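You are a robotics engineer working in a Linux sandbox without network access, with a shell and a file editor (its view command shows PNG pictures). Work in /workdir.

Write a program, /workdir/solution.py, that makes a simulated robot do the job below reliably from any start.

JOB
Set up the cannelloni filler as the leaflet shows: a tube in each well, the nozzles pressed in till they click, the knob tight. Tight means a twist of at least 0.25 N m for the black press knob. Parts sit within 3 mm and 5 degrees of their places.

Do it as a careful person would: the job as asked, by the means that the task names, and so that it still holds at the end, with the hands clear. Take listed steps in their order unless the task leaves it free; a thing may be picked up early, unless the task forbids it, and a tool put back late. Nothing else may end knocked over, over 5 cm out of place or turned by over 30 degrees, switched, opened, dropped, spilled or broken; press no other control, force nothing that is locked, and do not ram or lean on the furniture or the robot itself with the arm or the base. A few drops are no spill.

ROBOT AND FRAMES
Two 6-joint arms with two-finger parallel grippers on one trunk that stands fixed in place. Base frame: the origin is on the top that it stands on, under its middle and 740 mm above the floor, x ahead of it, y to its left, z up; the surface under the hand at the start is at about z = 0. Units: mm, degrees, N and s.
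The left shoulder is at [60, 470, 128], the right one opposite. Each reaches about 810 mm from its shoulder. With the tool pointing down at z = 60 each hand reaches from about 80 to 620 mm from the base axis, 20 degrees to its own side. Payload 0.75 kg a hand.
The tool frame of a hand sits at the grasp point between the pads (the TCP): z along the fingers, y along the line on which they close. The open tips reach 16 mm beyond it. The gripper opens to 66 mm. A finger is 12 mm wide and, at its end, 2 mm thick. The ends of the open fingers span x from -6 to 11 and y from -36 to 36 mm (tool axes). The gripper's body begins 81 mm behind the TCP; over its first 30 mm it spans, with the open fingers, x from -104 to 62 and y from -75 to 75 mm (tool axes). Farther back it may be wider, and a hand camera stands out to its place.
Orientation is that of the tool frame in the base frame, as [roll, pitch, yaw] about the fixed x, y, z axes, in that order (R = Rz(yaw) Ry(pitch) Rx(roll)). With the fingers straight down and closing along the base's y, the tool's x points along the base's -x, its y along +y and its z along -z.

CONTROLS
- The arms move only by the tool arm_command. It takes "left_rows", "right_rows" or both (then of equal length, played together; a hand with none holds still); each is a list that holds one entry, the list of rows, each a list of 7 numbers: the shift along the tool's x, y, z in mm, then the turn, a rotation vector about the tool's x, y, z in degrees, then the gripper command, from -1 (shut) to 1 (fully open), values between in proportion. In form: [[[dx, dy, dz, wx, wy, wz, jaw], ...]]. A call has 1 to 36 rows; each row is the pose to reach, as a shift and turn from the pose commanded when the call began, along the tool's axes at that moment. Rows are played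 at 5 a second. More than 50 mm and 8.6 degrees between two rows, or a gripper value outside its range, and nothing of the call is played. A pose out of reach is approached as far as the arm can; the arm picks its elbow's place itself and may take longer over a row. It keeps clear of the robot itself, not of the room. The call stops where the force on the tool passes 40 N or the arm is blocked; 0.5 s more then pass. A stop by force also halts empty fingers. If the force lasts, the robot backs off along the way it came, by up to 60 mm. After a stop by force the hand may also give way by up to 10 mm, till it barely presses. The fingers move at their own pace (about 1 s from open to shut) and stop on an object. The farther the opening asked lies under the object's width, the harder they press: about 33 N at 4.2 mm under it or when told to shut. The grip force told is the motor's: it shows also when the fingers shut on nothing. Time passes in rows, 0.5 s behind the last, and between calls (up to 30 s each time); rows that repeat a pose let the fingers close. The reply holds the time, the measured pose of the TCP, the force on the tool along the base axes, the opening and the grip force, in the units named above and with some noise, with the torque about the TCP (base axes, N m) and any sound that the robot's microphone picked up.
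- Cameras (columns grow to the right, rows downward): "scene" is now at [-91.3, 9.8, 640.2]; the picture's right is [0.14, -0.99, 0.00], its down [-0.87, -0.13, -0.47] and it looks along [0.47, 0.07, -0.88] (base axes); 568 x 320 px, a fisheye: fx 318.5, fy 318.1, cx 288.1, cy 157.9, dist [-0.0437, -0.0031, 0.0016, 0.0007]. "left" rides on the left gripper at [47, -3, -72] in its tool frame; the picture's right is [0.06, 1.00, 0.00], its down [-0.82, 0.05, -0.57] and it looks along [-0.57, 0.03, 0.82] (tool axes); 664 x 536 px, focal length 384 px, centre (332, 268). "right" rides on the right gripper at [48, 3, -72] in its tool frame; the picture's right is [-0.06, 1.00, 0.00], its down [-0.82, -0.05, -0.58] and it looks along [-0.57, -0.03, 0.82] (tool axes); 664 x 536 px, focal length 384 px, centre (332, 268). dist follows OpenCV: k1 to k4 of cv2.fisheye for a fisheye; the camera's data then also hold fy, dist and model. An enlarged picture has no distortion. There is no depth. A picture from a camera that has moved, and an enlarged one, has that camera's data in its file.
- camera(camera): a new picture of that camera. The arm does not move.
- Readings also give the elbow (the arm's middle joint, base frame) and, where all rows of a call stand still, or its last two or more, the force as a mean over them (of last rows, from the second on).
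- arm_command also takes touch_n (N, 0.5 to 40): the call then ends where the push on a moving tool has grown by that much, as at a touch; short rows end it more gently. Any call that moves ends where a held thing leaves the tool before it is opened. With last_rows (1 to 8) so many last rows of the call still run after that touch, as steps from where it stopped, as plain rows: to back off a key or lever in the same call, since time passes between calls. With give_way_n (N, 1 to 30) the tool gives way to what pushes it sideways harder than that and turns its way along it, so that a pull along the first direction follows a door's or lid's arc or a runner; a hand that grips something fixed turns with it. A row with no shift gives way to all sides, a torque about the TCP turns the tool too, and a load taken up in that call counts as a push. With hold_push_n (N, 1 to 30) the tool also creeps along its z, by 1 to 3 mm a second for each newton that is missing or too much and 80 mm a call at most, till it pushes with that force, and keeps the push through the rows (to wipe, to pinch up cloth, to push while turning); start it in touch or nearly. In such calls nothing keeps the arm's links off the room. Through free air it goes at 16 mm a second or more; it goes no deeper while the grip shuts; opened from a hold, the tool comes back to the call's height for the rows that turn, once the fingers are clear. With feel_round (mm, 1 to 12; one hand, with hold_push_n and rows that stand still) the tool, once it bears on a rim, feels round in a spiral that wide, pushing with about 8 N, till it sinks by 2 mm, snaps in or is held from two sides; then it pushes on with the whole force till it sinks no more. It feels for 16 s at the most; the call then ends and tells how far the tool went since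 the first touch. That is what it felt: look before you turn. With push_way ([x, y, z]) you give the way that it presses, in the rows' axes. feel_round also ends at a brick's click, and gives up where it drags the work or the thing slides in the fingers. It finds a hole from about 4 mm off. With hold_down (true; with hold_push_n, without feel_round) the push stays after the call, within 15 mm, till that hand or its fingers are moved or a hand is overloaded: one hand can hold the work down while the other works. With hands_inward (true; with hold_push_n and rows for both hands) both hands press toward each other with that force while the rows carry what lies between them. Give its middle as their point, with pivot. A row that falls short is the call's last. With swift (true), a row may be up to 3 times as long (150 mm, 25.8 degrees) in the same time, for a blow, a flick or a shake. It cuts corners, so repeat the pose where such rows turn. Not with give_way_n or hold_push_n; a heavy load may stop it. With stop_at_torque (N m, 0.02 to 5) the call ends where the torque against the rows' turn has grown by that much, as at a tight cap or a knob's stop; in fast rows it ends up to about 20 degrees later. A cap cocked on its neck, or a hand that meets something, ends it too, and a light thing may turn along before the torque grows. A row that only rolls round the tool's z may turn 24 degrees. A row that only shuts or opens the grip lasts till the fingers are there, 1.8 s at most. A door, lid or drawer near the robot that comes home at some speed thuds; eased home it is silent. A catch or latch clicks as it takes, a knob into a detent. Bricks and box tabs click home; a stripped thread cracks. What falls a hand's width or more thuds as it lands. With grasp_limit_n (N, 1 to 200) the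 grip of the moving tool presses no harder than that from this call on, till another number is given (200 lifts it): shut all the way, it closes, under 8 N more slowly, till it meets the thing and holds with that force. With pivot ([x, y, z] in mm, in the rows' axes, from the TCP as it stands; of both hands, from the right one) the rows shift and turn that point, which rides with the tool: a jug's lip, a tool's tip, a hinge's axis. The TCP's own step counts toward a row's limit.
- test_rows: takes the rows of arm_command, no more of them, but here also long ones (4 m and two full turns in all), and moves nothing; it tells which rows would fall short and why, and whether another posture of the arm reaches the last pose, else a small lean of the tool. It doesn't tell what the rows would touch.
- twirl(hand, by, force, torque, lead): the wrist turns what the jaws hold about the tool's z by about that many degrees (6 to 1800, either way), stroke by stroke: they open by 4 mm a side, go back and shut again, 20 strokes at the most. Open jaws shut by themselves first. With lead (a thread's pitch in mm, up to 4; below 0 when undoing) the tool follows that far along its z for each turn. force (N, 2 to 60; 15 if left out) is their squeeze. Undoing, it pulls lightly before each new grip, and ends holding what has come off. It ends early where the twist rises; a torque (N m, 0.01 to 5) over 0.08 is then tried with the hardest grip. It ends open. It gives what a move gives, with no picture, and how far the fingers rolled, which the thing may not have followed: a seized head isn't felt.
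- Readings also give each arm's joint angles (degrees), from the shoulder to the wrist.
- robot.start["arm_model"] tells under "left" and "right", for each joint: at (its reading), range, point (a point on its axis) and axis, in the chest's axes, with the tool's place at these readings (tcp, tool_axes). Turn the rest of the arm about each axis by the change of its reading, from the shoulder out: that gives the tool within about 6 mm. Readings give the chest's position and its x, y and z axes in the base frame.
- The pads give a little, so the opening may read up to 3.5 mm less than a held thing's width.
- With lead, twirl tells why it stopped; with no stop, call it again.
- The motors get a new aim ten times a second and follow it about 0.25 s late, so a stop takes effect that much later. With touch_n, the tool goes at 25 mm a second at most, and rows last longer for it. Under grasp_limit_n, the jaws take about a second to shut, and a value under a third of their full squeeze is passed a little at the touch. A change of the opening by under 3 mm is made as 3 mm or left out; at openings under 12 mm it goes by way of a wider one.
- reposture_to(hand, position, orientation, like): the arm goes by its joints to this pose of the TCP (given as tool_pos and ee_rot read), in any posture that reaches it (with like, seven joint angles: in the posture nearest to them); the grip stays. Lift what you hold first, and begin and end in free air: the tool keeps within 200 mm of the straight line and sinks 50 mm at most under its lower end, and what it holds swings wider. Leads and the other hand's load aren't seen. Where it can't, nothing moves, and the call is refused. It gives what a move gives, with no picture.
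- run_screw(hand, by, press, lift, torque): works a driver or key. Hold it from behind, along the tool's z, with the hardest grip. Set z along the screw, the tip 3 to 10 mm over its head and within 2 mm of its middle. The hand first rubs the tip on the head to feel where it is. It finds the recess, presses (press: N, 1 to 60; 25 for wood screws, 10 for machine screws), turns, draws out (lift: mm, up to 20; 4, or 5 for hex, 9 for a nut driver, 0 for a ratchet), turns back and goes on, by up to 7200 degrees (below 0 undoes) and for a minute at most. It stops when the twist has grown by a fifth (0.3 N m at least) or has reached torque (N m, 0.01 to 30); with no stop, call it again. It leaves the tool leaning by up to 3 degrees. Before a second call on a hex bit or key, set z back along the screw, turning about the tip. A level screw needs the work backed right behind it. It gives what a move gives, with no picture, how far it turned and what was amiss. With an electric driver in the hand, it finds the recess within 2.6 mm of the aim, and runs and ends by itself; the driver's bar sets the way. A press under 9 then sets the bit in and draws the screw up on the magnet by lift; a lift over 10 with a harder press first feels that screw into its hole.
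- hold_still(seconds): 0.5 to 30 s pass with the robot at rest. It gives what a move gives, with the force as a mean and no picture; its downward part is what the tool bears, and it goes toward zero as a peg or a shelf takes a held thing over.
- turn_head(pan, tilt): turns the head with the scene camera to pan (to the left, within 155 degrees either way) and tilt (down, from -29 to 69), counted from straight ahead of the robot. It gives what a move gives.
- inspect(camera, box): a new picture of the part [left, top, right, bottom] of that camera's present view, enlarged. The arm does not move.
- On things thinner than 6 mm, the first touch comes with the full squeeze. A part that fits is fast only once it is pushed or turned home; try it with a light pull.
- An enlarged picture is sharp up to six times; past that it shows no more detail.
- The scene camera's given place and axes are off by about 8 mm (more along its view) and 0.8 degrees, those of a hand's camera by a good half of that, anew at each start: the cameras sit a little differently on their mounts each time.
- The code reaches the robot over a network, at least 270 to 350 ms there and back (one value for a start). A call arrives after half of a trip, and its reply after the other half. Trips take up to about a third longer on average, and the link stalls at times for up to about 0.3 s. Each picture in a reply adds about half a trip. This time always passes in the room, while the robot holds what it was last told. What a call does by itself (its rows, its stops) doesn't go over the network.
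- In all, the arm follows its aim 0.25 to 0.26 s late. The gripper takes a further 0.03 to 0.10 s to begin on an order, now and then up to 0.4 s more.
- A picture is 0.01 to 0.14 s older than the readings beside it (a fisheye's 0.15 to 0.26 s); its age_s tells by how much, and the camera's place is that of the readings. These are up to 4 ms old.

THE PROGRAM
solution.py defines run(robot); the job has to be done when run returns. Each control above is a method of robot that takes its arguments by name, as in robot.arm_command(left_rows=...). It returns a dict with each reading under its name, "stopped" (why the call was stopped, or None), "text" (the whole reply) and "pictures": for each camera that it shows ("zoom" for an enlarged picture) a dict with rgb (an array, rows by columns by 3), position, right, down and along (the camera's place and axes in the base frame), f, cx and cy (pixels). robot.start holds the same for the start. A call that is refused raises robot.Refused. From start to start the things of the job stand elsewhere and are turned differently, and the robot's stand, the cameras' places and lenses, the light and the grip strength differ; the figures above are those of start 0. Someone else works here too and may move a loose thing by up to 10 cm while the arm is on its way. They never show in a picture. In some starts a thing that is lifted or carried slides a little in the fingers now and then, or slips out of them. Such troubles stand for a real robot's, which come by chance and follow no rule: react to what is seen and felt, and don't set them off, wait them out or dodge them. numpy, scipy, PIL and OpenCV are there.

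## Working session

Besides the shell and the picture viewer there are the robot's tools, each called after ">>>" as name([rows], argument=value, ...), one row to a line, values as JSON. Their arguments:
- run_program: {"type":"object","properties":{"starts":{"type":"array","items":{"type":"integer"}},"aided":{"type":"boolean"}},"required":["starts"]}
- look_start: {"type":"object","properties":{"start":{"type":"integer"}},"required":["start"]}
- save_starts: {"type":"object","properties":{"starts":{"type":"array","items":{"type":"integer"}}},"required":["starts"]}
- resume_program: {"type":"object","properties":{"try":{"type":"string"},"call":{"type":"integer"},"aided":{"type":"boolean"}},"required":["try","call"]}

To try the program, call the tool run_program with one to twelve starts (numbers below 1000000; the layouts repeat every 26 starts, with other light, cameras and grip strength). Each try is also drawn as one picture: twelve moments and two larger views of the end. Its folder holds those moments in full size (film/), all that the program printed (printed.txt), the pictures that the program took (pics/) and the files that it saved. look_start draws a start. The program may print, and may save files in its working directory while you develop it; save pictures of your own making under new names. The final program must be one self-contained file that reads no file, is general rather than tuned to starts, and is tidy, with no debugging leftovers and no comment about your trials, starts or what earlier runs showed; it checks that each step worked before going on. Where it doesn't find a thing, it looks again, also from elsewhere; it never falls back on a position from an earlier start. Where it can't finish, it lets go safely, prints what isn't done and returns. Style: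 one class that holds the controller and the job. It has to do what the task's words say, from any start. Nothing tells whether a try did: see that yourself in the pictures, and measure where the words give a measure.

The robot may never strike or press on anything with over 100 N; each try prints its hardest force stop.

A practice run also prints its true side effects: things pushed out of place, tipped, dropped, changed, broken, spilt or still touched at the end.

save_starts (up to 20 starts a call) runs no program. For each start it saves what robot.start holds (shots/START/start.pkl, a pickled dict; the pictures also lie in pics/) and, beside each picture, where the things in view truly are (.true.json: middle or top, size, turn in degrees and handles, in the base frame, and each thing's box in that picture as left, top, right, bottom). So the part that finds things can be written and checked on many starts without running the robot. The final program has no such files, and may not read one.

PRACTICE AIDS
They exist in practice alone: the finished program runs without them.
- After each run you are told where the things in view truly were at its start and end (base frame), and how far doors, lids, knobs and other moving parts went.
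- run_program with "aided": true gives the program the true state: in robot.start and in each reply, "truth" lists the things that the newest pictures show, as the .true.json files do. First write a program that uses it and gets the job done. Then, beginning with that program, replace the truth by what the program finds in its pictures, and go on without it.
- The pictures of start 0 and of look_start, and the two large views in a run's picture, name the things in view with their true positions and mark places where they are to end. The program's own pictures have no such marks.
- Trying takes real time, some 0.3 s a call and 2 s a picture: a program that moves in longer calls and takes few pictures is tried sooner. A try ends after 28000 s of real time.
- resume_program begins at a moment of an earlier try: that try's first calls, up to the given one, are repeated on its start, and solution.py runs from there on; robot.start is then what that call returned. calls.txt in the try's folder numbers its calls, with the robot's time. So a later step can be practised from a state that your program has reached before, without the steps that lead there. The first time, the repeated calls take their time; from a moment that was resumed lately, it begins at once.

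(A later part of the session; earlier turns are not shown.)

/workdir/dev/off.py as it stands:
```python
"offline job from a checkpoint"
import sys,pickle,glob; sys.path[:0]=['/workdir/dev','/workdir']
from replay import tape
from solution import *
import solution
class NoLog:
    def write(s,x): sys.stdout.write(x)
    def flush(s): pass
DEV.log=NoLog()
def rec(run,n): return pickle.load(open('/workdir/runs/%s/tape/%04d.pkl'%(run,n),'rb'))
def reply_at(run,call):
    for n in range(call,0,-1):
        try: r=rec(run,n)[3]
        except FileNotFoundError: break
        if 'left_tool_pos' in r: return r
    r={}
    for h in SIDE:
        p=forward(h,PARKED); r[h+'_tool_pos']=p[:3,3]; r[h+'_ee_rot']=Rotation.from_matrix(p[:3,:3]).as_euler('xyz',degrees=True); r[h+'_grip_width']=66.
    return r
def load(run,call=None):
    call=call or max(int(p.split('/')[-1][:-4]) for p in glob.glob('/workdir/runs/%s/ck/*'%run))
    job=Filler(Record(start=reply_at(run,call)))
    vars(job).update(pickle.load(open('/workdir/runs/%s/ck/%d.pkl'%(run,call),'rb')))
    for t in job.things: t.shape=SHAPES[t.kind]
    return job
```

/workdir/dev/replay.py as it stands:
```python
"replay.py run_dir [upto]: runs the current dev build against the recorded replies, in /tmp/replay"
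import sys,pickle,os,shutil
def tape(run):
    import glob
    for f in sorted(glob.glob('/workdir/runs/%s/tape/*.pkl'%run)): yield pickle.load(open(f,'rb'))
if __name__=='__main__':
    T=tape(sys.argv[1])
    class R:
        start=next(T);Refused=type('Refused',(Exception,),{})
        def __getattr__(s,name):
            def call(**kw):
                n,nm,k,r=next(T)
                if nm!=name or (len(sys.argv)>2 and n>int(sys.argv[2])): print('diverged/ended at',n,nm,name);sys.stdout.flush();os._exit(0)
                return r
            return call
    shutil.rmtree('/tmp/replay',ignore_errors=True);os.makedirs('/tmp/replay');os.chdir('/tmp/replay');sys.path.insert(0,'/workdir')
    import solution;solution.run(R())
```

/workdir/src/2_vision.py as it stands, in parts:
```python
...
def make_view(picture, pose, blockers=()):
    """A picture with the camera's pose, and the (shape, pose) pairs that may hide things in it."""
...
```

```bash
cd /workdir && cat > /tmp/a.py <<'E'
import sys; sys.path.insert(0,'/workdir/dev')
from off import *
import builtins; P=builtins.print
for d in sorted(glob.glob('/workdir/runs/04[04]*/ck'))+sorted(glob.glob('/workdir/runs/038*/ck')):
    run=d.split('/')[-2]; job=load(run); P(run[:3],run[9:],int(run[9:])%26,job.table.astype(int),end=' | ')
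run='044_start155'; ims=[]
for n in range(1,14):
    _,name,kw,r=rec(run,n)
    if name=='inspect':
        v=make_view(r['pictures']['zoom'],np.eye(4)); ims.append(np.vstack([v.rgb,np.dstack([v.colours[c] for c in ('pale','green','black')]).astype(np.uint8)*200]))
        h=cv2.cvtColor(cv2.GaussianBlur(v.rgb,(0,0),3),cv2.COLOR_RGB2HSV); P(); P(h[380,20::60].tolist())
cv2.imwrite('/workdir/v/t155.png',cv2.resize(np.hstack(ims[:3]),None,fx=.65,fy=.65,interpolation=cv2.INTER_AREA)[...,::-1])
E
python /tmp/a.py
```

```text
040 130 0 [ -60  720 -620  650] | 040 131 1 [ -60  730 -720  550] | 040 132 2 [ -60  730 -620  640] | 040 133 3 [ -60  730 -720  540] | 040 134 4 [ -60  730 -620  650] | 040 135 5 [ -60  730 -730  550] | 040 136 6 [ -60  730 -720  540] | 040 137 7 [ -60  730 -710  560] | 040 138 8 [ -60  730 -630  650] | 040 139 9 [ -60  680 -670  600] | 040 140 10 [ -60  730 -720  540] | 040 141 11 [ -60  740 -720  550] | 044 132 2 [ -60  730 -620  640] | 044 142 12 [ -60  680 -700  540] | 044 144 14 [ -60  730 -620  650] | 044 146 16 [ -60  730 -630  640] | 044 148 18 [ -60  720 -620  650] | 044 149 19 [ -60  730 -610  660] | 044 151 21 [ -60  730 -720  550] | 044 153 23 [ -60  730 -590  650] | 044 154 24 [ -60  680 -580  690] | 044 155 25 [ -60  740 -410  650] | 044 157 1 [ -60  730 -730  550] | 044 159 3 [ -60  730 -720  540] | 038 16 16 [ -60  730 -630  650] | 038 23 23 [ -60  730 -630  650] | 038 24 24 [ -60  680 -580  690] | 038 25 25 [ -60  740 -630  650] | 038 39 13 [ -60  720 -630  640] | 038 41 15 [ -60  730 -570  700] | 038 43 17 [ -60  720 -670  600] | 038 45 19 [ -60  730 -600  650] | 038 46 20 [ -60  670 -580  690] | 038 48 22 [ -60  720 -630  650] | 038 50 24 [ -60  680 -580  690] | 038 51 25 [ -60  740 -620  650] | 
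[[3, 24, 229], [170, 20, 151], [124, 41, 105], [113, 84, 88], [114, 69, 52], [50, 63, 174], [49, 61, 175], [49, 62, 172], [43, 79, 154], [45, 84, 127]]

[[50, 67, 168], [49, 68, 169], [46, 71, 165], [44, 83, 136], [44, 82, 127], [60, 63, 155], [51, 67, 160], [48, 71, 161], [46, 71, 161], [44, 82, 156]]

[[52, 70, 142], [51, 60, 169], [49, 68, 165], [47, 67, 168], [46, 72, 164], [8, 70, 29], [13, 60, 30], [7, 50, 66], [0, 27, 66], [13, 90, 165]]
```

View /workdir/v/t155.png

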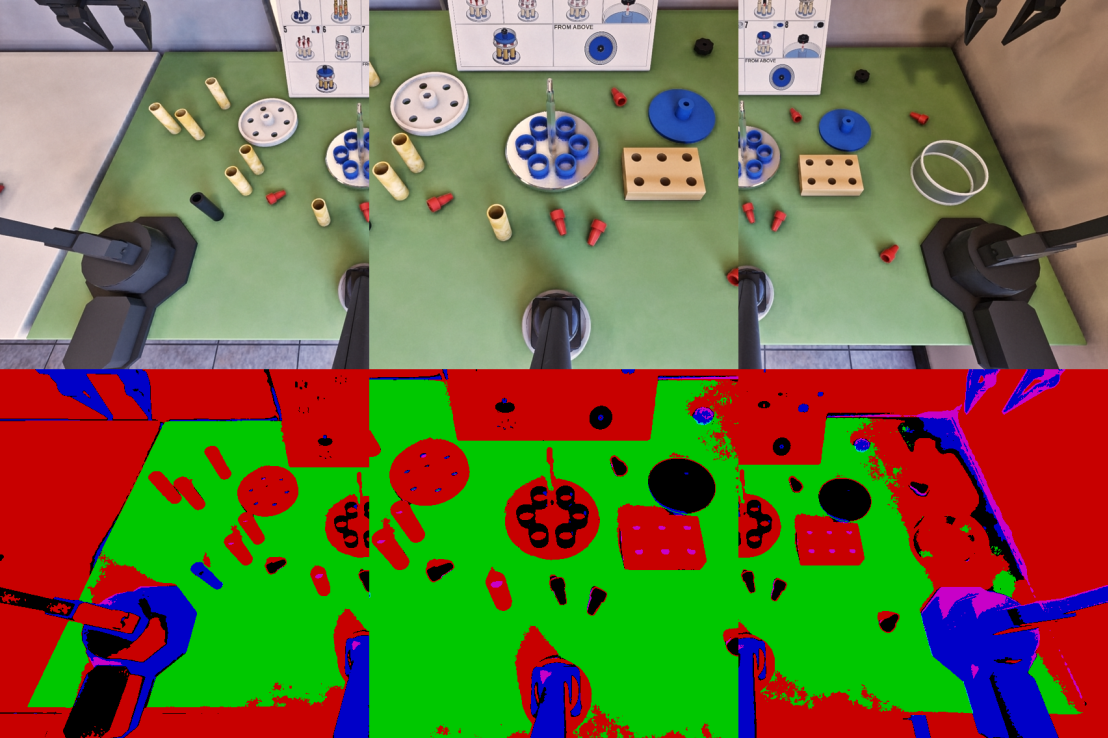

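```bash
cd /workdir && wc -l src/* && cat src/2_vision.py
```

```text
   313 src/1_geometry.py
   298 src/2_vision.py
   321 src/3_arm.py
   305 src/4_see.py
   634 src/5_job.py
  1871 total


# ---- Vision: fitting the shapes' edges to the edges in a picture.

def make_view(picture, pose, blockers=()):
    """A picture with the camera's pose, and the (shape, pose) pairs that may hide things in it."""
    rgb = np.ascontiguousarray(picture['rgb'][..., :3])
    hue, saturation, value = cv2.split(cv2.cvtColor(cv2.GaussianBlur(rgb, (0, 0), 0.8), cv2.COLOR_RGB2HSV))
    green = (hue > 36) & (hue < 85) & (saturation > 45)
    red = ((hue < 9) | (hue > 168)) & (saturation > 120) & (value > 45)
    blue = (hue > 100) & (hue < 125) & (saturation > 130) & (value > 45)
    level = np.median(value[green]) if green.any() else 128
    colours = {'green': green, 'red': red, 'blue': blue, 'black': (value < 0.45 * level) & ~red & ~(green & (value > 35)),
               'pale': ((value > 0.55 * level) | (hue < 32) & (saturation > 70) & (value > 25)) & ~green & ~red & ~blue,
               'brass': (hue > 8) & (hue < 32) & (saturation > 130) & (value > 35)}
    return Record(rgb=rgb, image=cv2.GaussianBlur(rgb.astype(np.float32), (0, 0), 0.8), colours=colours, fields={},
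                  f=picture['f'], centre=np.array([picture['cx'], picture['cy']]) - 0.5, pose=pose, blockers=list(blockers))


def project(view, points):
    """The pixels of points, and whether each lies in the picture."""
    local = (points - view.pose[:3, 3]) @ view.pose[:3, :3]
    pixels = local[..., :2] / np.maximum(local[..., 2:], 1) * view.f + view.centre
    return pixels, ((pixels > 3) & (pixels < np.array(view.rgb.shape[1::-1]) - 4)).all(-1) & (local[..., 2] > 10)


def in_sight(view, points):
    seen = project(view, points)[1]
    for shape, pose in view.blockers:
        if seen.any() and not shape.clear:
            back = inverse(pose)
            seen[seen] = ~hides(shape, apply(back, points[seen]), apply(back, view.pose[:3, 3]), 0.8)
    return seen


def has_colour(view, colour, points, spread=1):
    mask = cv2.dilate(view.colours[colour].view(np.uint8), np.ones((spread, spread), np.uint8))
    pixels, inside = project(view, points)
    column, row = np.moveaxis(np.where(inside[..., None], pixels, 0).round().astype(int), -1, 0)
    return (mask[row, column] > 0) & inside


def outline(view, shape, pose):
    """Points with tangents, in the shape's frame, along those of its edges that the view shows."""
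    eye = apply(inverse(pose), view.pose[:3, 3])
    edges = [shape.edges]
    for x, y, z0, r0, z1, r1 in shape.cones:
        cosine = (r0 + (r1 - r0) / (z1 - z0) * (eye[Z] - z0)) / max(np.hypot(eye[X] - x, eye[Y] - y), 1e-6)
        for side in (-1, 1) if abs(cosine) < 0.95 else ():
            a = np.arctan2(eye[Y] - y, eye[X] - x) + side * np.arccos(cosine)
            ends = [(x + r * np.cos(a), y + r * np.sin(a), z) for z, r in ((z0, r0), (z1, r1))]
            edges.append(line(*ends, int(np.clip((z1 - z0) / 2.5, 3, 24))))
    edges = np.vstack(edges)
    if shape.solids.size and not shape.clear or len(shape.hulls) == 1:
        edges = edges[~hides(shape, edges[:, :3], eye, -0.3)]
    return edges[in_sight(view, apply(pose, edges[:, :3]))]


def edge_field(view, coarseness):
    """The direction of the edges, as a double angle, in a picture made so many times smaller."""
    if coarseness not in view.fields:
        small = cv2.resize(view.image, None, fx=1 / coarseness, fy=1 / coarseness, interpolation=cv2.INTER_AREA)
        gx, gy = (cv2.Sobel(small, cv2.CV_32F, *axis) / 8 for axis in ((1, 0), (0, 1)))
        field = np.dstack([(gx * gx - gy * gy).sum(2), 2 * (gx * gy).sum(2)]) / ((gx * gx + gy * gy).sum(2) + 40)[..., None]
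        view.fields[coarseness] = np.pad(cv2.GaussianBlur(field, (0, 0), 1.0), ((1, 1), (1, 1), (0, 0)))
    return view.fields[coarseness]


def rate(view, shape, poses, blur):
    """How well the picture's edges run along the shape's, to within blur mm, for many like poses."""
    edges = outline(view, shape, poses[0])
    if len(edges) < 12:
        return np.zeros(len(poses))
    edges = edges[np.linspace(0, len(edges) - 1, min(len(edges), 110)).astype(int)].astype(np.float32)
    poses = (inverse(view.pose) @ poses).astype(np.float32)
    points, tangents = apply(poses, edges[:, :3]), edges[:, 3:] @ poses[:, :3, :3].swapaxes(1, 2)
    coarseness = 2 ** (max(0, round(2 * np.log2(blur * view.f / max(points[0, :, Z].mean(), 30) / 1.5))) / 2)
    field = edge_field(view, coarseness)
    rays = points[..., :2] / np.maximum(points[..., 2:], 1)
    dx, dy = np.moveaxis(tangents[..., :2] - rays * tangents[..., 2:], -1, 0)
    cells = ((rays * view.f + view.centre + 0.5) / coarseness + 1).astype(int)
    found = field[cells[..., 1].clip(0, field.shape[0] - 1), cells[..., 0].clip(0, field.shape[1] - 1)]
    return ((found[..., 0] * (dy * dy - dx * dx) - 2 * found[..., 1] * dx * dy) / (dx * dx + dy * dy + 1e-9)).mean(1)


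def nearest_edges(view, pixels, normals, reach):
    """How far along each normal the likeliest edge lies, and whether there is one."""
    steps = np.arange(-reach - 1, reach + 1.01, 0.5)
    profile = 0
    for aside in (-1.5, 0, 1.5):
        at = pixels[:, None] + steps[:, None] * normals[:, None] + aside * normals[:, None, ::-1] * [-1, 1]
        profile = profile + cv2.remap(view.image, at.astype(np.float32), None, cv2.INTER_LINEAR,
                                      borderMode=cv2.BORDER_REPLICATE) / 3
    slope, steps = norm(profile[:, 2:] - profile[:, :-2], axis=2), steps[1:-1]
    middle = slope[:, 1:-1]
    peaks = (middle >= slope[:, 2:]) & (middle > slope[:, :-2]) & (middle > 3.5)
    merit = peaks * np.minimum(middle, 25) * np.exp(-0.5 * (steps[1:-1] / (0.8 * reach)) ** 2)
    best, each = merit.argmax(1) + 1, np.arange(len(pixels))
    a, b, c = (slope[each, best + k] for k in (-1, 0, 1))
    return steps[best] + 0.25 * (a - c) / np.minimum(a - 2 * b + c, -1e-6), merit.max(1) > 0


def refine(view, shape, guess, frame, sigma, start=np.zeros(6), reaches=(8, 6, 5, 4, 3, 3, 2, 2)):
    """Fits a pose that differs from the guess by about sigma along and about the axes of the frame."""
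    change, weight, rest = np.array(start, float), 1 / np.square(sigma), inverse(frame) @ guess
    fit = Record(pose=guess, share=0.0, count=0, merit=0.0, change=change, information=np.zeros((6, 6)))
    for reach in reaches:
        moved = frame @ twist(change)
        pose = moved @ rest
        edges = outline(view, shape, pose)
        if len(edges) < 12:
            return fit
        points = apply(pose, edges[:, :3])
        pixels = project(view, points)[0]
        normals = (project(view, points + 0.1 * edges[:, 3:] @ pose[:3, :3].T)[0] - pixels)[:, ::-1] * [1, -1]
        normals /= norm(normals, axis=1, keepdims=True) + 1e-9
        offsets, found = nearest_edges(view, pixels, normals, reach)
        trust = found * np.clip(1 - (offsets / reach) ** 2, 0, 1) ** 2
        depth = (points - view.pose[:3, 3]) @ view.pose[:3, Z]
        pull = np.c_[normals * view.f, -(normals * (pixels - view.centre)).sum(1)] @ view.pose[:3, :3].T / depth[:, None]

        def slopes(axes, origin):
            return np.c_[pull @ axes, np.radians(np.cross(points - origin, pull)) @ axes]
        j = slopes(frame[:3, :3], moved[:3, 3])
        change += np.linalg.solve(j.T @ (j * trust[:, None]) + np.diag(weight), j.T @ (trust * offsets) - weight * change)
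    j, hits = slopes(pose[:3, :3], pose[:3, 3]), found & (abs(offsets) < 1.2)
    return Record(pose=frame @ twist(change) @ rest, share=hits.mean(), count=hits.sum(), change=change,
                  merit=hits.sum() - 0.5 * (~hits).sum() - weight @ change ** 2, information=j.T @ (j * trust[:, None]))


def locate(view, shape, guess, frame, sigma, blur=2.0, tries=2500):
    """As refine, after a search through many poses round the guess."""
    noise = np.random.default_rng(0).normal(size=(tries, 6)) * sigma
    noise[0] = 0
    rest = inverse(frame) @ guess
    scores = rate(view, shape, frame @ twist(noise) @ rest, blur)
    starts = []
    for seed in noise[np.argsort(-scores)[:8]]:
        near = seed + 0.2 * noise[:tries // 12]
        scores = rate(view, shape, frame @ twist(near) @ rest, blur / 2)
        starts.append((scores.max(), near[scores.argmax()]))
    starts = [np.zeros(6)] + [start for _, start in sorted(starts, key=lambda pair: -pair[0])[:4]]
    return max((refine(view, shape, guess, frame, sigma, start) for start in starts), key=lambda fit: fit.merit)


def about_middle(shape, pose):
    """The frame at a shape's middle, with the base frame's axes."""
    return shift(*apply(pose, shape.middle))


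def overturned(shape, pose):
    return pose @ shift(*shape.middle) @ turn(Y, 180) @ shift(*-shape.middle)


def at_rest(shape, pose):
    """Whether a pose is one in which the shape lies on the table."""
    return any(abs(tilt_of(pose) - tilt) < 4 and abs(apply(pose, shape.middle)[Z] - height) < 4 for tilt, height in shape.rests)


def resting(shape, rest, yaw=0.0):
    """The pose of a shape that lies on the table over the origin."""
    return shift(z=rest[1]) @ turn(Z, yaw) @ turn(Y, rest[0]) @ shift(*-shape.middle)


def grid(area, spacing):
    return np.stack(np.meshgrid(np.arange(*area[:2], spacing), np.arange(*area[2:], spacing), [0.0]), -1).reshape(-1, 3)


def area_round(point, reach):
    return (point[:2, None] + [-reach, reach]).ravel()


def spacing_for(shape):
    return 3.0 if shape.radius < 60 else 5.0


def relief(things, area):
    """A function that tells how high the (shape, pose) pairs rise at points of the area: -inf where there is none."""
    cells = grid(area, 2.0)
    heights = np.full(len(cells), -np.inf, np.float32)
    for shape, pose in things:
        skin = apply(pose, shape.skin)
        near = np.flatnonzero(((cells > skin.min(0)) & (cells < skin.max(0)))[:, :2].all(1))
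        for z in np.arange(1, skin[:, Z].max(), 2) if len(near) else ():
            inside = near[distance(shape, apply(inverse(pose), cells[near] + [0, 0, z])) < 0.5]
            heights[inside] = heights[inside].clip(z + 1)
    heights = heights.reshape(-1, len(np.arange(*area[:2], 2.0)))
    return lambda x, y: heights[((y - area[2] + 1) / 2).astype(int).clip(0, heights.shape[0] - 1),
                                ((x - area[0] + 1) / 2).astype(int).clip(0, heights.shape[1] - 1)]


def table_poses(view, shape, rests, area, yaws=None):
    """The ways that the shape may lie on the table: each a pose over the origin, and its likely shifts."""
    spacing = spacing_for(shape)
    spots = grid(area, spacing)
    for rest in rests:
        period = shape.spin if rest[0] in (0, 180) else 180 if shape.reversible else 360
        hub = apply(resting(shape, rest), shape.marks[0]) if rest[0] in (0, 180) else np.array([0, 0, rest[1]])
        spread = 2 * int(view.f * (spacing + shape.spin / 8) / norm(view.pose[:3, 3])) + 3
        likely = spots[has_colour(view, shape.colour, spots + hub, spread)] if shape.radius < 60 else spots[project(view, spots)[1]]
        for yaw in np.arange(0, max(period, 1), 120 * spacing / shape.radius) if yaws is None else yaws:
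            yield resting(shape, rest, yaw), likely


def perched_poses(view, shape, things, area):
    """As table_poses, for the ways that it may lie on the other things or lean on them."""
    spacing, small = spacing_for(shape), shape.radius < 60
    ground = relief(things, area + shape.radius * np.array([-1, 1, -1, 1]))
    spots = grid(area, spacing)
    columns = spots[:, None] + np.arange(10, 200, 6)[:, None] * [0, 0, 1]
    spots = spots[(has_colour(view, shape.colour, columns) if small else project(view, columns)[1]).any(1)].astype(np.float32)
    step = 140 * spacing / shape.radius
    for tilt in np.arange(0, shape.lean + step / 2, step) if len(spots) else ():
        for yaw in np.linspace(0, 360, 1 + int(360 * abs(np.sin(np.radians(tilt))) / step), endpoint=False):
            pose = resting(shape, (tilt, 0), yaw)
            x, y, z = apply(pose, shape.skin).astype(np.float32).T
            under = z < np.percentile(z, 60)
            heights = (ground(spots[:, :1] + x[under], spots[:, 1:2] + y[under]) - z[under]).max(1)
            yield pose, np.c_[spots[:, :2], heights.clip(-z.min())][heights > -z.min() - 3]


def sightings(view, shape, candidates):
    """The few of the candidate poses that the picture bears out best."""
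    scored = []
    for pose, likely in candidates:
        marks, rays = apply(pose, shape.marks), likely + pose[:3, 3] - view.pose[:3, 3]
        if shape.clear:  # seen edge-on, its rims would match any straight line
            likely = likely[abs(rays @ pose[:3, Z]) > 0.3 * norm(rays, axis=1)]
        near = likely[has_colour(view, shape.colour, likely[:, None] + marks[::len(marks) // 2], 5).any(1)]
        share = has_colour(view, shape.colour, near[:, None] + marks, 5).mean(1)
        keep = share > max(0.45, 0.7 * share.max(initial=0) if shape.count == 1 else 0)
        if shape.colour == 'black':  # as are the fingers, and the shade inside other things
            keep[keep] = in_sight(view, near[keep, None] + marks).mean(1) > 0.3
        near, share = near[keep], share[keep]
        cells = (near[:, :2] // 90) @ [1, 1000]
        for cell in np.unique(cells):
            order = np.flatnonzero(cells == cell)
            order = order[np.argsort(-share[order], kind='stable')][:300]
            poses = shift(*near[order].T) @ pose
            scores = rate(view, shape, poses, 0.7 * spacing_for(shape)) * share[order]
            scored += [(scores[i], poses[i]) for i in np.argsort(-scores)[:10] if scores[i] > 0.15]
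    best = []
    for _, pose in sorted(scored, key=lambda pair: -pair[0]):
        if len(best) < (14 if shape.radius < 60 else 4) and not any(alike(shape, pose, other) for other in best):
            best.append(pose)
    return best


def alike(shape, pose, other):
    """Whether two poses lead to the same fit. The knob's ends are too alike to be told apart before that."""
    facing = pose[:3, Z] @ other[:3, Z]
    return norm(apply(pose - other, shape.middle)) < 14 and (facing > -0.5 or shape is not SHAPES['knob'])


def quality(view, shape, fit):
    """From 0 to 1: how well the picture's edges and colours bear a fit out."""
    eye = apply(inverse(fit.pose), view.pose[:3, 3]) - shape.middle
    if shape is SHAPES['knob'] and abs(eye[Z]) < 0.27 * norm(eye) and not stands_free(view, shape, fit.pose):
        return 0.0  # edge-on, it matches any dark strip
    marks = apply(fit.pose, shape.marks)
    marks = marks[in_sight(view, marks)]
    colour = has_colour(view, shape.colour, marks, 3).mean() if len(marks) else 0.5
    return fit.share * colour * rate(view, shape, fit.pose[None], 0.3)[0].clip(0) ** 0.5 * min(1, fit.count / 25)


def hub_agrees(view, pose):
    """From -1 to 1: whether the picture has brass where the knob, at this pose, would show its hub."""
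    eye = apply(inverse(pose), view.pose[:3, 3])
    brass = has_colour(view, 'brass', apply(pose, circle(7.2, 0)[:, :3]), 3).mean()
    return (eye[Z] < -0.3 * norm(eye)) * (2 * brass - 1)


def stands_free(view, shape, pose):
    """Whether the picture shows the table all round a shape's outline, and not inside it."""
    inside = np.zeros(view.rgb.shape[:2], np.uint8)
    cv2.fillConvexPoly(inside, silhouette(view, shape, pose), 1)
    ring = abs(cv2.distanceTransform(1 - inside, cv2.DIST_L2, 3) - 4) < 2
    green = view.colours['green']
    return inside.any() and ring.any() and green[ring].mean() > 0.85 and green[inside > 0].mean() < 0.3


def silhouette(view, shape, pose):
    return cv2.convexHull(project(view, apply(pose, shape.skin))[0].clip(-3000, 3000).astype(np.int32))


def convincing(shape):
    """The quality that a fit needs; nothing else on the table is red."""
    return 0.33 if shape.colour == 'red' else 0.45


def unexplained(view, shape, twins=False):
    """The pixels of the shape's colour, less those of large known things that could be mistaken for it, or also of its twins."""
    mask = view.colours[shape.colour].astype(np.uint8)
    for other, pose in view.blockers:
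        large = min(shape.radius, other.radius) > 60 and not other.clear
        if large and other.colour == shape.colour or twins and other is shape:
            cv2.fillConvexPoly(mask, silhouette(view, other, pose), 0)
    return mask > 0
```

```bash
cd /workdir && cat src/3_arm.py
```

```text
# ---- The job.

STEPS = ('tube', 'sleeve', 'disc', 'nozzle', 'barrel', 'piston', 'knob')
FIXTURES = ('base', 'leaflet', 'block')
LARGE_FIRST = ('disc', 'piston', 'barrel', 'tube', 'sleeve', 'nozzle', 'knob')

# height, aside: where the pads hold the part. width: its width there. slack: how much wider the
# fingers open for it. tilts: leans of the hand from the part's axis, the best first. force: of the grip.
# on: the part that its place is measured from. seat: the height of its foot in that place (the knob's:
# where its thread begins). entry: the height at which it meets what guides it there.
PARTS = {
    'tube': Record(height=76, aside=0, width=28, slack=16, tilts=(30, 22, 38, 45, 12, 55, -50), force=7,
                   on='base', seat=14, entry=WELL_TOP),
    'sleeve': Record(height=87, aside=0, width=28, slack=16, tilts=(45, 50, 40, 56), force=15,
                     on='base', seat=14, entry=ROD_TOP),
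    'disc': Record(height=21, aside=0, width=32, slack=18, tilts=(30, 24, 35, 18, 42, -25, -35), force=200,
                   on='base', seat=110, entry=ROD_TOP),
    'nozzle': Record(height=39, aside=0, width=24, slack=14, tilts=(33, 39, 45, 52, -52), force=200,
                     on='disc', seat=90, entry=118),
    'barrel': Record(height=42, aside=69, width=4.2, slack=22, tilts=(10, 0, 20, -10, 30), force=200,
                     on='disc', seat=118, entry=125),
    'piston': Record(height=31, aside=0, width=30, slack=18, tilts=(25, 18, 32, 10, 40, -20, -30), force=200,
                     on='base', seat=140, entry=ROD_TOP),
    'knob': Record(height=12, aside=0, width=40, slack=16, tilts=(18, 10, 26, 0, -15), force=200,
                   on='piston', seat=187, entry=ROD_TOP),
}
RELAY_TILTS = (77, 62, -77, -62, 90, -90, 45, 30, 15, 0, -15, 110, 130)
ALL_TILTS = tuple(range(-153, 160, 9))
AZIMUTHS = np.arange(0, 360, 10.0)

# The joints give by SAG (degrees per N m, and at no load) and stick within FRICTION of their aim.
SAG = np.array([[0, 0.16, 0, 0.84, 0, 0], [0, 0, 0.45, 0, 0, 0]])
FRICTION = np.array([[0, 0.07, 0, 0, 0, 0], [0.12, 0.24, 0.33, 0.18, 0.26, 0.2]])
COMPLIANCE = np.array([0.25, 0.27, 0.27, 0.7, 0.3, 4.0])  # degrees per N m of a push
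PARKED = np.array([9.0, -5.0, 82.0, 0.0, 103.0, 9.0])
STANDOFF = 45.0
STROKE = 300.0  # of the wrist, in turning the knob
KNOB_DOWN = 180.0  # the height of the knob's foot on the piston
KNOB_SQUEEZE = 12  # N while the knob runs freely, so that the fingers slip where it stops
KNOB_TWIST = 0.48  # N m as read, which leaves 0.25 N m well exceeded after the wrist's friction


def cheapest(plans):
    return min(filter(None, plans), key=lambda plan: plan.cost, default=None)


class Filler:
    """The controller of both arms, and the job that they do."""

    def __init__(self, robot):
        self.robot, self.reply = robot, robot.start
        self.arms = [Record(hand=hand, offset=np.zeros(6), stand=np.zeros(3), mount=CAMERA_MOUNT[hand], bias=np.zeros(6),
                            way=np.zeros(6), order=None, goal=None, known=False, opening=FULL_OPENING, held=None, grip=None)
                     for hand in SIDE]
        self.things = []
        self.base = self.first_base = None
        self.table = np.array([-60.0, 700.0, -700.0, 700.0])
        self.head_tilt, self.head_error = 62, np.eye(4)
        self.evidence = []
        self.lost = {}  # by kind, where a part was last known to be
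        self.hunches = []  # where a missing part may have shown
        self.mirages = []  # where a part seemed to be and wasn't
        self.snags = []  # poses in which an arm had a setback
        self.vain_searches = 0
        self.sounds = ''
        self.ready = self.tight = False
        for arm in self.arms:
            self.guess_order(arm)

    # ---- Where an arm is.

    def reading(self, arm):
        """The joint angles that the motors tell."""
        pose = shift(*self.reply[arm.hand + '_tool_pos'])
        pose[:3, :3] = Rotation.from_euler('xyz', self.reply[arm.hand + '_ee_rot'], degrees=True).as_matrix()
        return backward(arm.hand, pose)

    def joints(self, arm):
        return self.reading(arm) + arm.offset

    def tool(self, arm, q=None):
        return shift(*arm.stand) @ forward(arm.hand, self.joints(arm) if q is None else q)

    def solve(self, arm, tool, least=0.0):
        return backward(arm.hand, shift(*-arm.stand) @ tool, least)

    def width(self, arm):
        return self.reply[arm.hand + '_grip_width']

    # ---- Moving an arm.

    def order_for(self, arm, q, way):
        """The joint angles to ask for, so that soft, sticky joints that come that way end at q."""
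        load = gravity_load(arm.hand, q)
        return q - arm.offset - SAG[0] * load - SAG[1] + way * (FRICTION[0] * abs(load) + FRICTION[1])

    def guess_order(self, arm):
        """Takes up the commanded pose from the readings, when it isn't known."""
        arm.goal, arm.way, arm.bias, arm.known = self.joints(arm), np.zeros(6), np.zeros(6), False
        arm.order = self.order_for(arm, arm.goal, arm.way)

    def restate_order(self, arm):
        """Makes the commanded pose known again, with the elbow bent the usual way."""
        pose = forward(arm.hand, arm.order)
        angles = Rotation.from_matrix(pose[:3, :3]).as_euler('xyz', degrees=True)
        self.reply = self.robot.reposture_to(hand=arm.hand, position=pose[:3, 3].tolist(), orientation=angles.tolist(),
                                             like=np.insert(arm.order, 2, 0).tolist())
        arm.known = True

    def trim(self, arm):
        """Counts the next moves from where the arm has come to rest, not from where it was sent."""
        arm.goal = self.joints(arm)
        arm.bias = arm.order - self.order_for(arm, arm.goal, arm.way)

    def relax(self, arm):
        """Sets the order in the middle of the joints' friction, so that jolts leave the arm where it is."""
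        arm.goal, arm.way, arm.bias = self.joints(arm), np.zeros(6), np.zeros(6)
        self.send(arm, np.linspace(arm.order, self.order_for(arm, arm.goal, arm.way), 3)[1:])

    def send(self, arm, orders, **options):
        """Plays joint orders as rows. A stop that wasn't asked for, or a lost part, is a setback."""
        jaw = 2 * arm.opening / FULL_OPENING - 1
        orders = np.vstack([arm.order, orders])
        poses = forward(arm.hand, orders)
        steps = untwist(inverse(poses[:-1]) @ poses[1:])
        most = np.where(np.diff(orders[:, :5], axis=0).any(1), 8, 22)
        pieces = 1 + np.maximum(norm(steps[:, :3], axis=1) / 47, norm(steps[:, 3:], axis=1) / most).astype(int)
        orders = np.vstack([np.linspace(a, b, n + 1)[1:] for a, b, n in zip(orders, orders[1:], pieces)])
        for part in np.array_split(orders, 1 + (len(orders) - 1) // 36):
            steps = untwist(inverse(forward(arm.hand, arm.order)) @ forward(arm.hand, part)).round(4)
            rows = [step + [jaw] for step in steps.tolist()]
            self.reply = self.robot.arm_command(**{arm.hand + '_rows': [rows]}, **options)
            arm.order = part[-1]
            self.sounds += self.reply.get('heard') or ''
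            if self.reply['stopped']:
                for each in self.arms:  # a stop resets the commanded poses of both
                    self.guess_order(each)
                if 'torque grew' in self.reply['stopped']:
                    return
                raise RuntimeError('the %s arm was stopped: %s' % (arm.hand, self.reply['stopped']))
            if 'out of reach' in self.reply['text']:
                self.guess_order(arm)
                raise RuntimeError('the %s arm does not reach so far' % arm.hand)
            if self.reply[arm.hand + '_joint angles'][3] < STRAIGHT - 2:
                self.restate_order(arm)
            if arm.held and not self.holds(arm, arm.held):
                raise RuntimeError('the %s slipped out' % arm.held.kind)

    def holds(self, arm, thing):
        width = PARTS[thing.kind].width
        return min(0.5 * width, width - 3.6) < self.width(arm) < width + 4

    def follow(self, arm, waypoints, pace, **options):
        """Goes through joint waypoints at about pace mm a row, starting and ending gently."""
        dense = through(np.vstack([arm.goal, waypoints]), 24 if len(np.atleast_2d(waypoints)) < 6 else 3)
        poses = forward(arm.hand, dense)
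        steps = untwist(inverse(poses[:-1]) @ poses[1:])
        effort = np.max([norm(steps[:, :3], axis=1), 6 * norm(steps[:, 3:], axis=1), 4 * abs(np.diff(dense, axis=0)).max(1)], 0)
        effort *= np.interp(dense[1:, 2], [24, 36], [max(pace / 14, 1), 1])
        effort = np.r_[0, np.cumsum(effort + 1e-9)]
        count = int(np.ceil(effort[-1] / pace)) + 2
        speeds = np.minimum(np.minimum(np.arange(1, count + 1) / 1.5, np.arange(count, 0, -1) / 2.5), 1)
        marks = np.cumsum(speeds) / speeds.sum() * effort[-1]
        path = np.stack([np.interp(marks, effort, joint) for joint in dense.T], -1)
        path = np.vstack([path] + [path[-1]] * (5 if path[-1, 2] < 45 else 0))  # nearly stretched, the arm settles slowly
        ways = []
        for q in path:
            arm.way = np.where(abs(q - arm.goal) > 1e-3, np.sign(q - arm.goal), arm.way)
            arm.goal = q
            ways.append(arm.way)
        self.send(arm, self.order_for(arm, path, np.array(ways)) + arm.bias, **options)

    def glide(self, arm, tool, pace=12.0, **options):
        """Moves the tool in a straight line."""
        start = self.tool(arm, arm.goal)
        path = self.solve(arm, start @ twist(np.linspace(0, 1, 9)[1:, None] * untwist(inverse(start) @ tool)), 17)
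        self.follow(arm, np.clip(path - arm.offset, *(JOINT_RANGE + [-3, 3]).T) + arm.offset, pace, **options)

    def slopes(self, arm, point, q):
        """A point of the tool frame, and how many mm a degree of each joint moves it."""
        places = apply(self.tool(arm, q + 0.01 * np.eye(7, 6, -1)), point)
        return places[0], (places[1:] - places[0]) / 0.01

    def nudge(self, arm, point, target, pace=4.0, **options):
        """Brings a point of the tool frame to the target with the wrist left still: it moves in jumps."""
        q = arm.goal.copy()
        for _ in range(3):
            place, slopes = self.slopes(arm, point, q)
            q[:3] += np.linalg.solve(slopes[:3].T, target - place).clip(-6, 6)
            q[2] = max(q[2], 16 + arm.offset[2])
        self.follow(arm, np.where(abs(q - arm.goal) > [0.02, 0.06, 0.03, 1, 1, 1], q, arm.goal), pace, **options)

    def wiggle(self, arm, point, size=3.5):
        """Takes a point of the tool frame to and fro on the level. It doesn't circle, which would turn the parts below."""
        phases = np.radians(np.arange(0, 361, 10))[:, None]
        path = np.tile(arm.goal, (len(phases), 1))
        path[:, :3] += size * np.sin([2, 3] * phases) @ inverse(self.slopes(arm, point, arm.goal)[1][:3])[:2]
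        path[:, 2] = path[:, 2].clip(16 + arm.offset[2])
        self.follow(arm, path, 2.5)

    def push(self, arm, point, force, rest):
        """Adds to the joint order of rest what makes a blocked point of the tool frame push with that force."""
        torque = np.degrees(self.slopes(arm, point, arm.goal)[1]) @ force / 1000
        self.send(arm, np.linspace(arm.order, rest + COMPLIANCE * torque, 5)[1:])

    def settle(self, arm, point, target, across, along):
        """Nudges a point of the tool frame until it is within about so many mm of the target, sideways and in height."""
        for step in range(8):
            self.trim(arm)
            error = target - apply(self.tool(arm), point)
            if norm(error[:2]) < across * 1.1 ** step and abs(error[Z]) < along + 0.15 * step:
                break
            self.nudge(arm, point, target - [0, 0, error[Z] * (abs(error[Z]) < along / 2)])

    def set_jaws(self, arm, opening, **options):
        arm.opening = opening
        self.send(arm, np.tile(arm.order, (3, 1)), **options)

    # ---- Keeping clear of things.

    def robot_parts(self, arms):
        """The (shape, pose) pairs of the robot's stand and of the given arms, which are parked."""
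        parts = [(HEAD_POLE, np.eye(4))] + [(ARM_BASE, shift(*shoulder(hand)[:2])) for hand in SIDE]
        for arm in arms:
            parts += zip(ARM_LINKS, links(arm.hand, PARKED + arm.offset))
        return parts

    def clearance(self, arm, q, opening, loaded=False):
        """For each set of joint angles: the least gap of the arm (and its load) to all else, and the hand's lowest point."""
        upper, fore, _, tool = (shift(*arm.stand) @ link for link in links(arm.hand, q))
        balls = hand_balls(opening)
        count = len(balls)
        if loaded:
            skin = apply(inverse(arm.grip), arm.held.shape.skin)
            balls = np.vstack([balls, np.c_[skin, np.zeros(len(skin))]])
        points = np.concatenate([apply(tool, balls[:, :3]), apply(fore, [(0, 0, z) for z in range(60, 300, 40)])], 1)
        radii = np.r_[balls[:, 3], np.full(6, LINK_RADIUS)]
        heights = points[..., Z] - radii
        walls = np.minimum(self.table[1] - points[..., X], np.minimum(points[..., Y] - self.table[2], self.table[3] + 60 - points[..., Y]))
        elbow_room = apply(upper, ELBOW)[:, Y] - LINK_RADIUS - self.table[2]
        gap = np.c_[heights, walls - radii, elbow_room].min(1).clip(None, 30)
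        obstacles = [(thing.shape, thing.pose) for thing in self.things if thing is not arm.held]
        obstacles.append((SHOULDER_ZONE, shift(*shoulder(arm.hand)[:2])))
        low, high = points.min(1) - 60, points.max(1) + 60
        for shape, pose in obstacles + self.robot_parts([other for other in self.arms if other is not arm]):
            skin = apply(pose, shape.skin)
            near = np.flatnonzero((gap > -5) & (low < skin.max(0)).all(1) & (high > skin.min(0)).all(1))
            outside = np.maximum(skin.min(0) - points[near], points[near] - skin.max(0)).max(2) - radii
            which, ball = np.nonzero(outside < gap[near, None])
            if len(which):
                np.minimum.at(gap, near[which], distance(shape, apply(inverse(pose), points[near[which], ball])) - radii[ball])
        return gap, heights[:, :count].min(1)

    def raised(self, arm, q, height):
        if not height:
            return q
        q = self.solve(arm, shift(z=height) @ self.tool(arm, q), 38)
        return np.clip(q - arm.offset, *JOINT_RANGE.T) + arm.offset

    def detours(self, arm, start, end):
        """Lists of joint waypoints between two postures: the plain ones first, then ever more roundabout ones."""
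        dice = np.random.default_rng(0)

        def stray(q, spread):
            return self.raised(arm, q + spread * dice.normal(size=6) * [12, 8, 12, 15, 15, 25], spread * dice.uniform(40, 200))
        lifts = sorted(((a, b) for a in (0, 35, 80, 140, 220) for b in (0, 35, 80, 140, 220)), key=sum)
        plain = [[self.raised(arm, start, a), self.raised(arm, end, b)] for a, b in lifts]
        yield from plain
        for a, b in plain * 3:
            yield [a, stray((a + b) / 2, 1), b]
            yield [a, stray((a + b) / 2, 1), stray(end, 0.4)]
            yield [stray(start, 0.4), stray((a + b) / 2, 1), b]

    def route(self, arm, end, opening):
        """Joint waypoints to the end that keep well clear of all things and above the loose ones."""
        start = arm.goal
        loose = [apply(thing.pose, thing.shape.skin)[:, Z].max() for thing in self.things
                 if thing.kind in PARTS and not thing.placed and thing is not arm.held]
        floor = max(loose + [45]) + 20
        end_gaps, end_heights = self.clearance(arm, np.array([start, end]), opening, bool(arm.held))
        best = (-np.inf, None)
        for vias in self.detours(arm, start, end):
            waypoints = np.array([start, *vias, end])
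            path = through(waypoints, 16)
            gaps, heights = self.clearance(arm, path, opening, bool(arm.held))
            along = np.r_[0, np.cumsum(4 * norm(np.diff(path, axis=0), axis=1))]
            from_ends = np.array([along, along[-1] - along])
            wanted = np.minimum((end_gaps[:, None] - 2 + 0.12 * from_ends).min(0), 22)
            above = np.minimum((end_heights[:, None] - 4 + 0.4 * from_ends).min(0), floor)
            spare = min((gaps - wanted).min(), 0.3 * (heights - above).min())
            if gaps.min() > min(end_gaps.min() - 2.5, 5) and spare > best[0]:
                best = (spare, waypoints[1:])
            if best[0] >= 0:
                break
        if best[1] is None:
            raise RuntimeError('no free way for the %s arm' % arm.hand)
        return best[1]

    def travel(self, arm, end, opening=None):
        """Takes an arm to the joint angles by a free way, after parking the other one."""
        for other in self.arms:
            if other is not arm:
                self.park(other)
        self.cross(arm, end, opening)

    def cross(self, arm, end, opening=None):
        arm.goal, arm.bias = self.joints(arm), np.zeros(6)
        waypoints = self.route(arm, end, self.width(arm) if arm.held else max(arm.opening, opening or 0))
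        arm.opening = opening or arm.opening
        self.follow(arm, waypoints, 40.0)
        if not arm.known:
            self.restate_order(arm)

    def parked(self, arm):
        return abs(self.reading(arm) - PARKED).max() < 3

    def park(self, arm):
        if not (self.parked(arm) and arm.known):
            self.cross(arm, PARKED + arm.offset)
```

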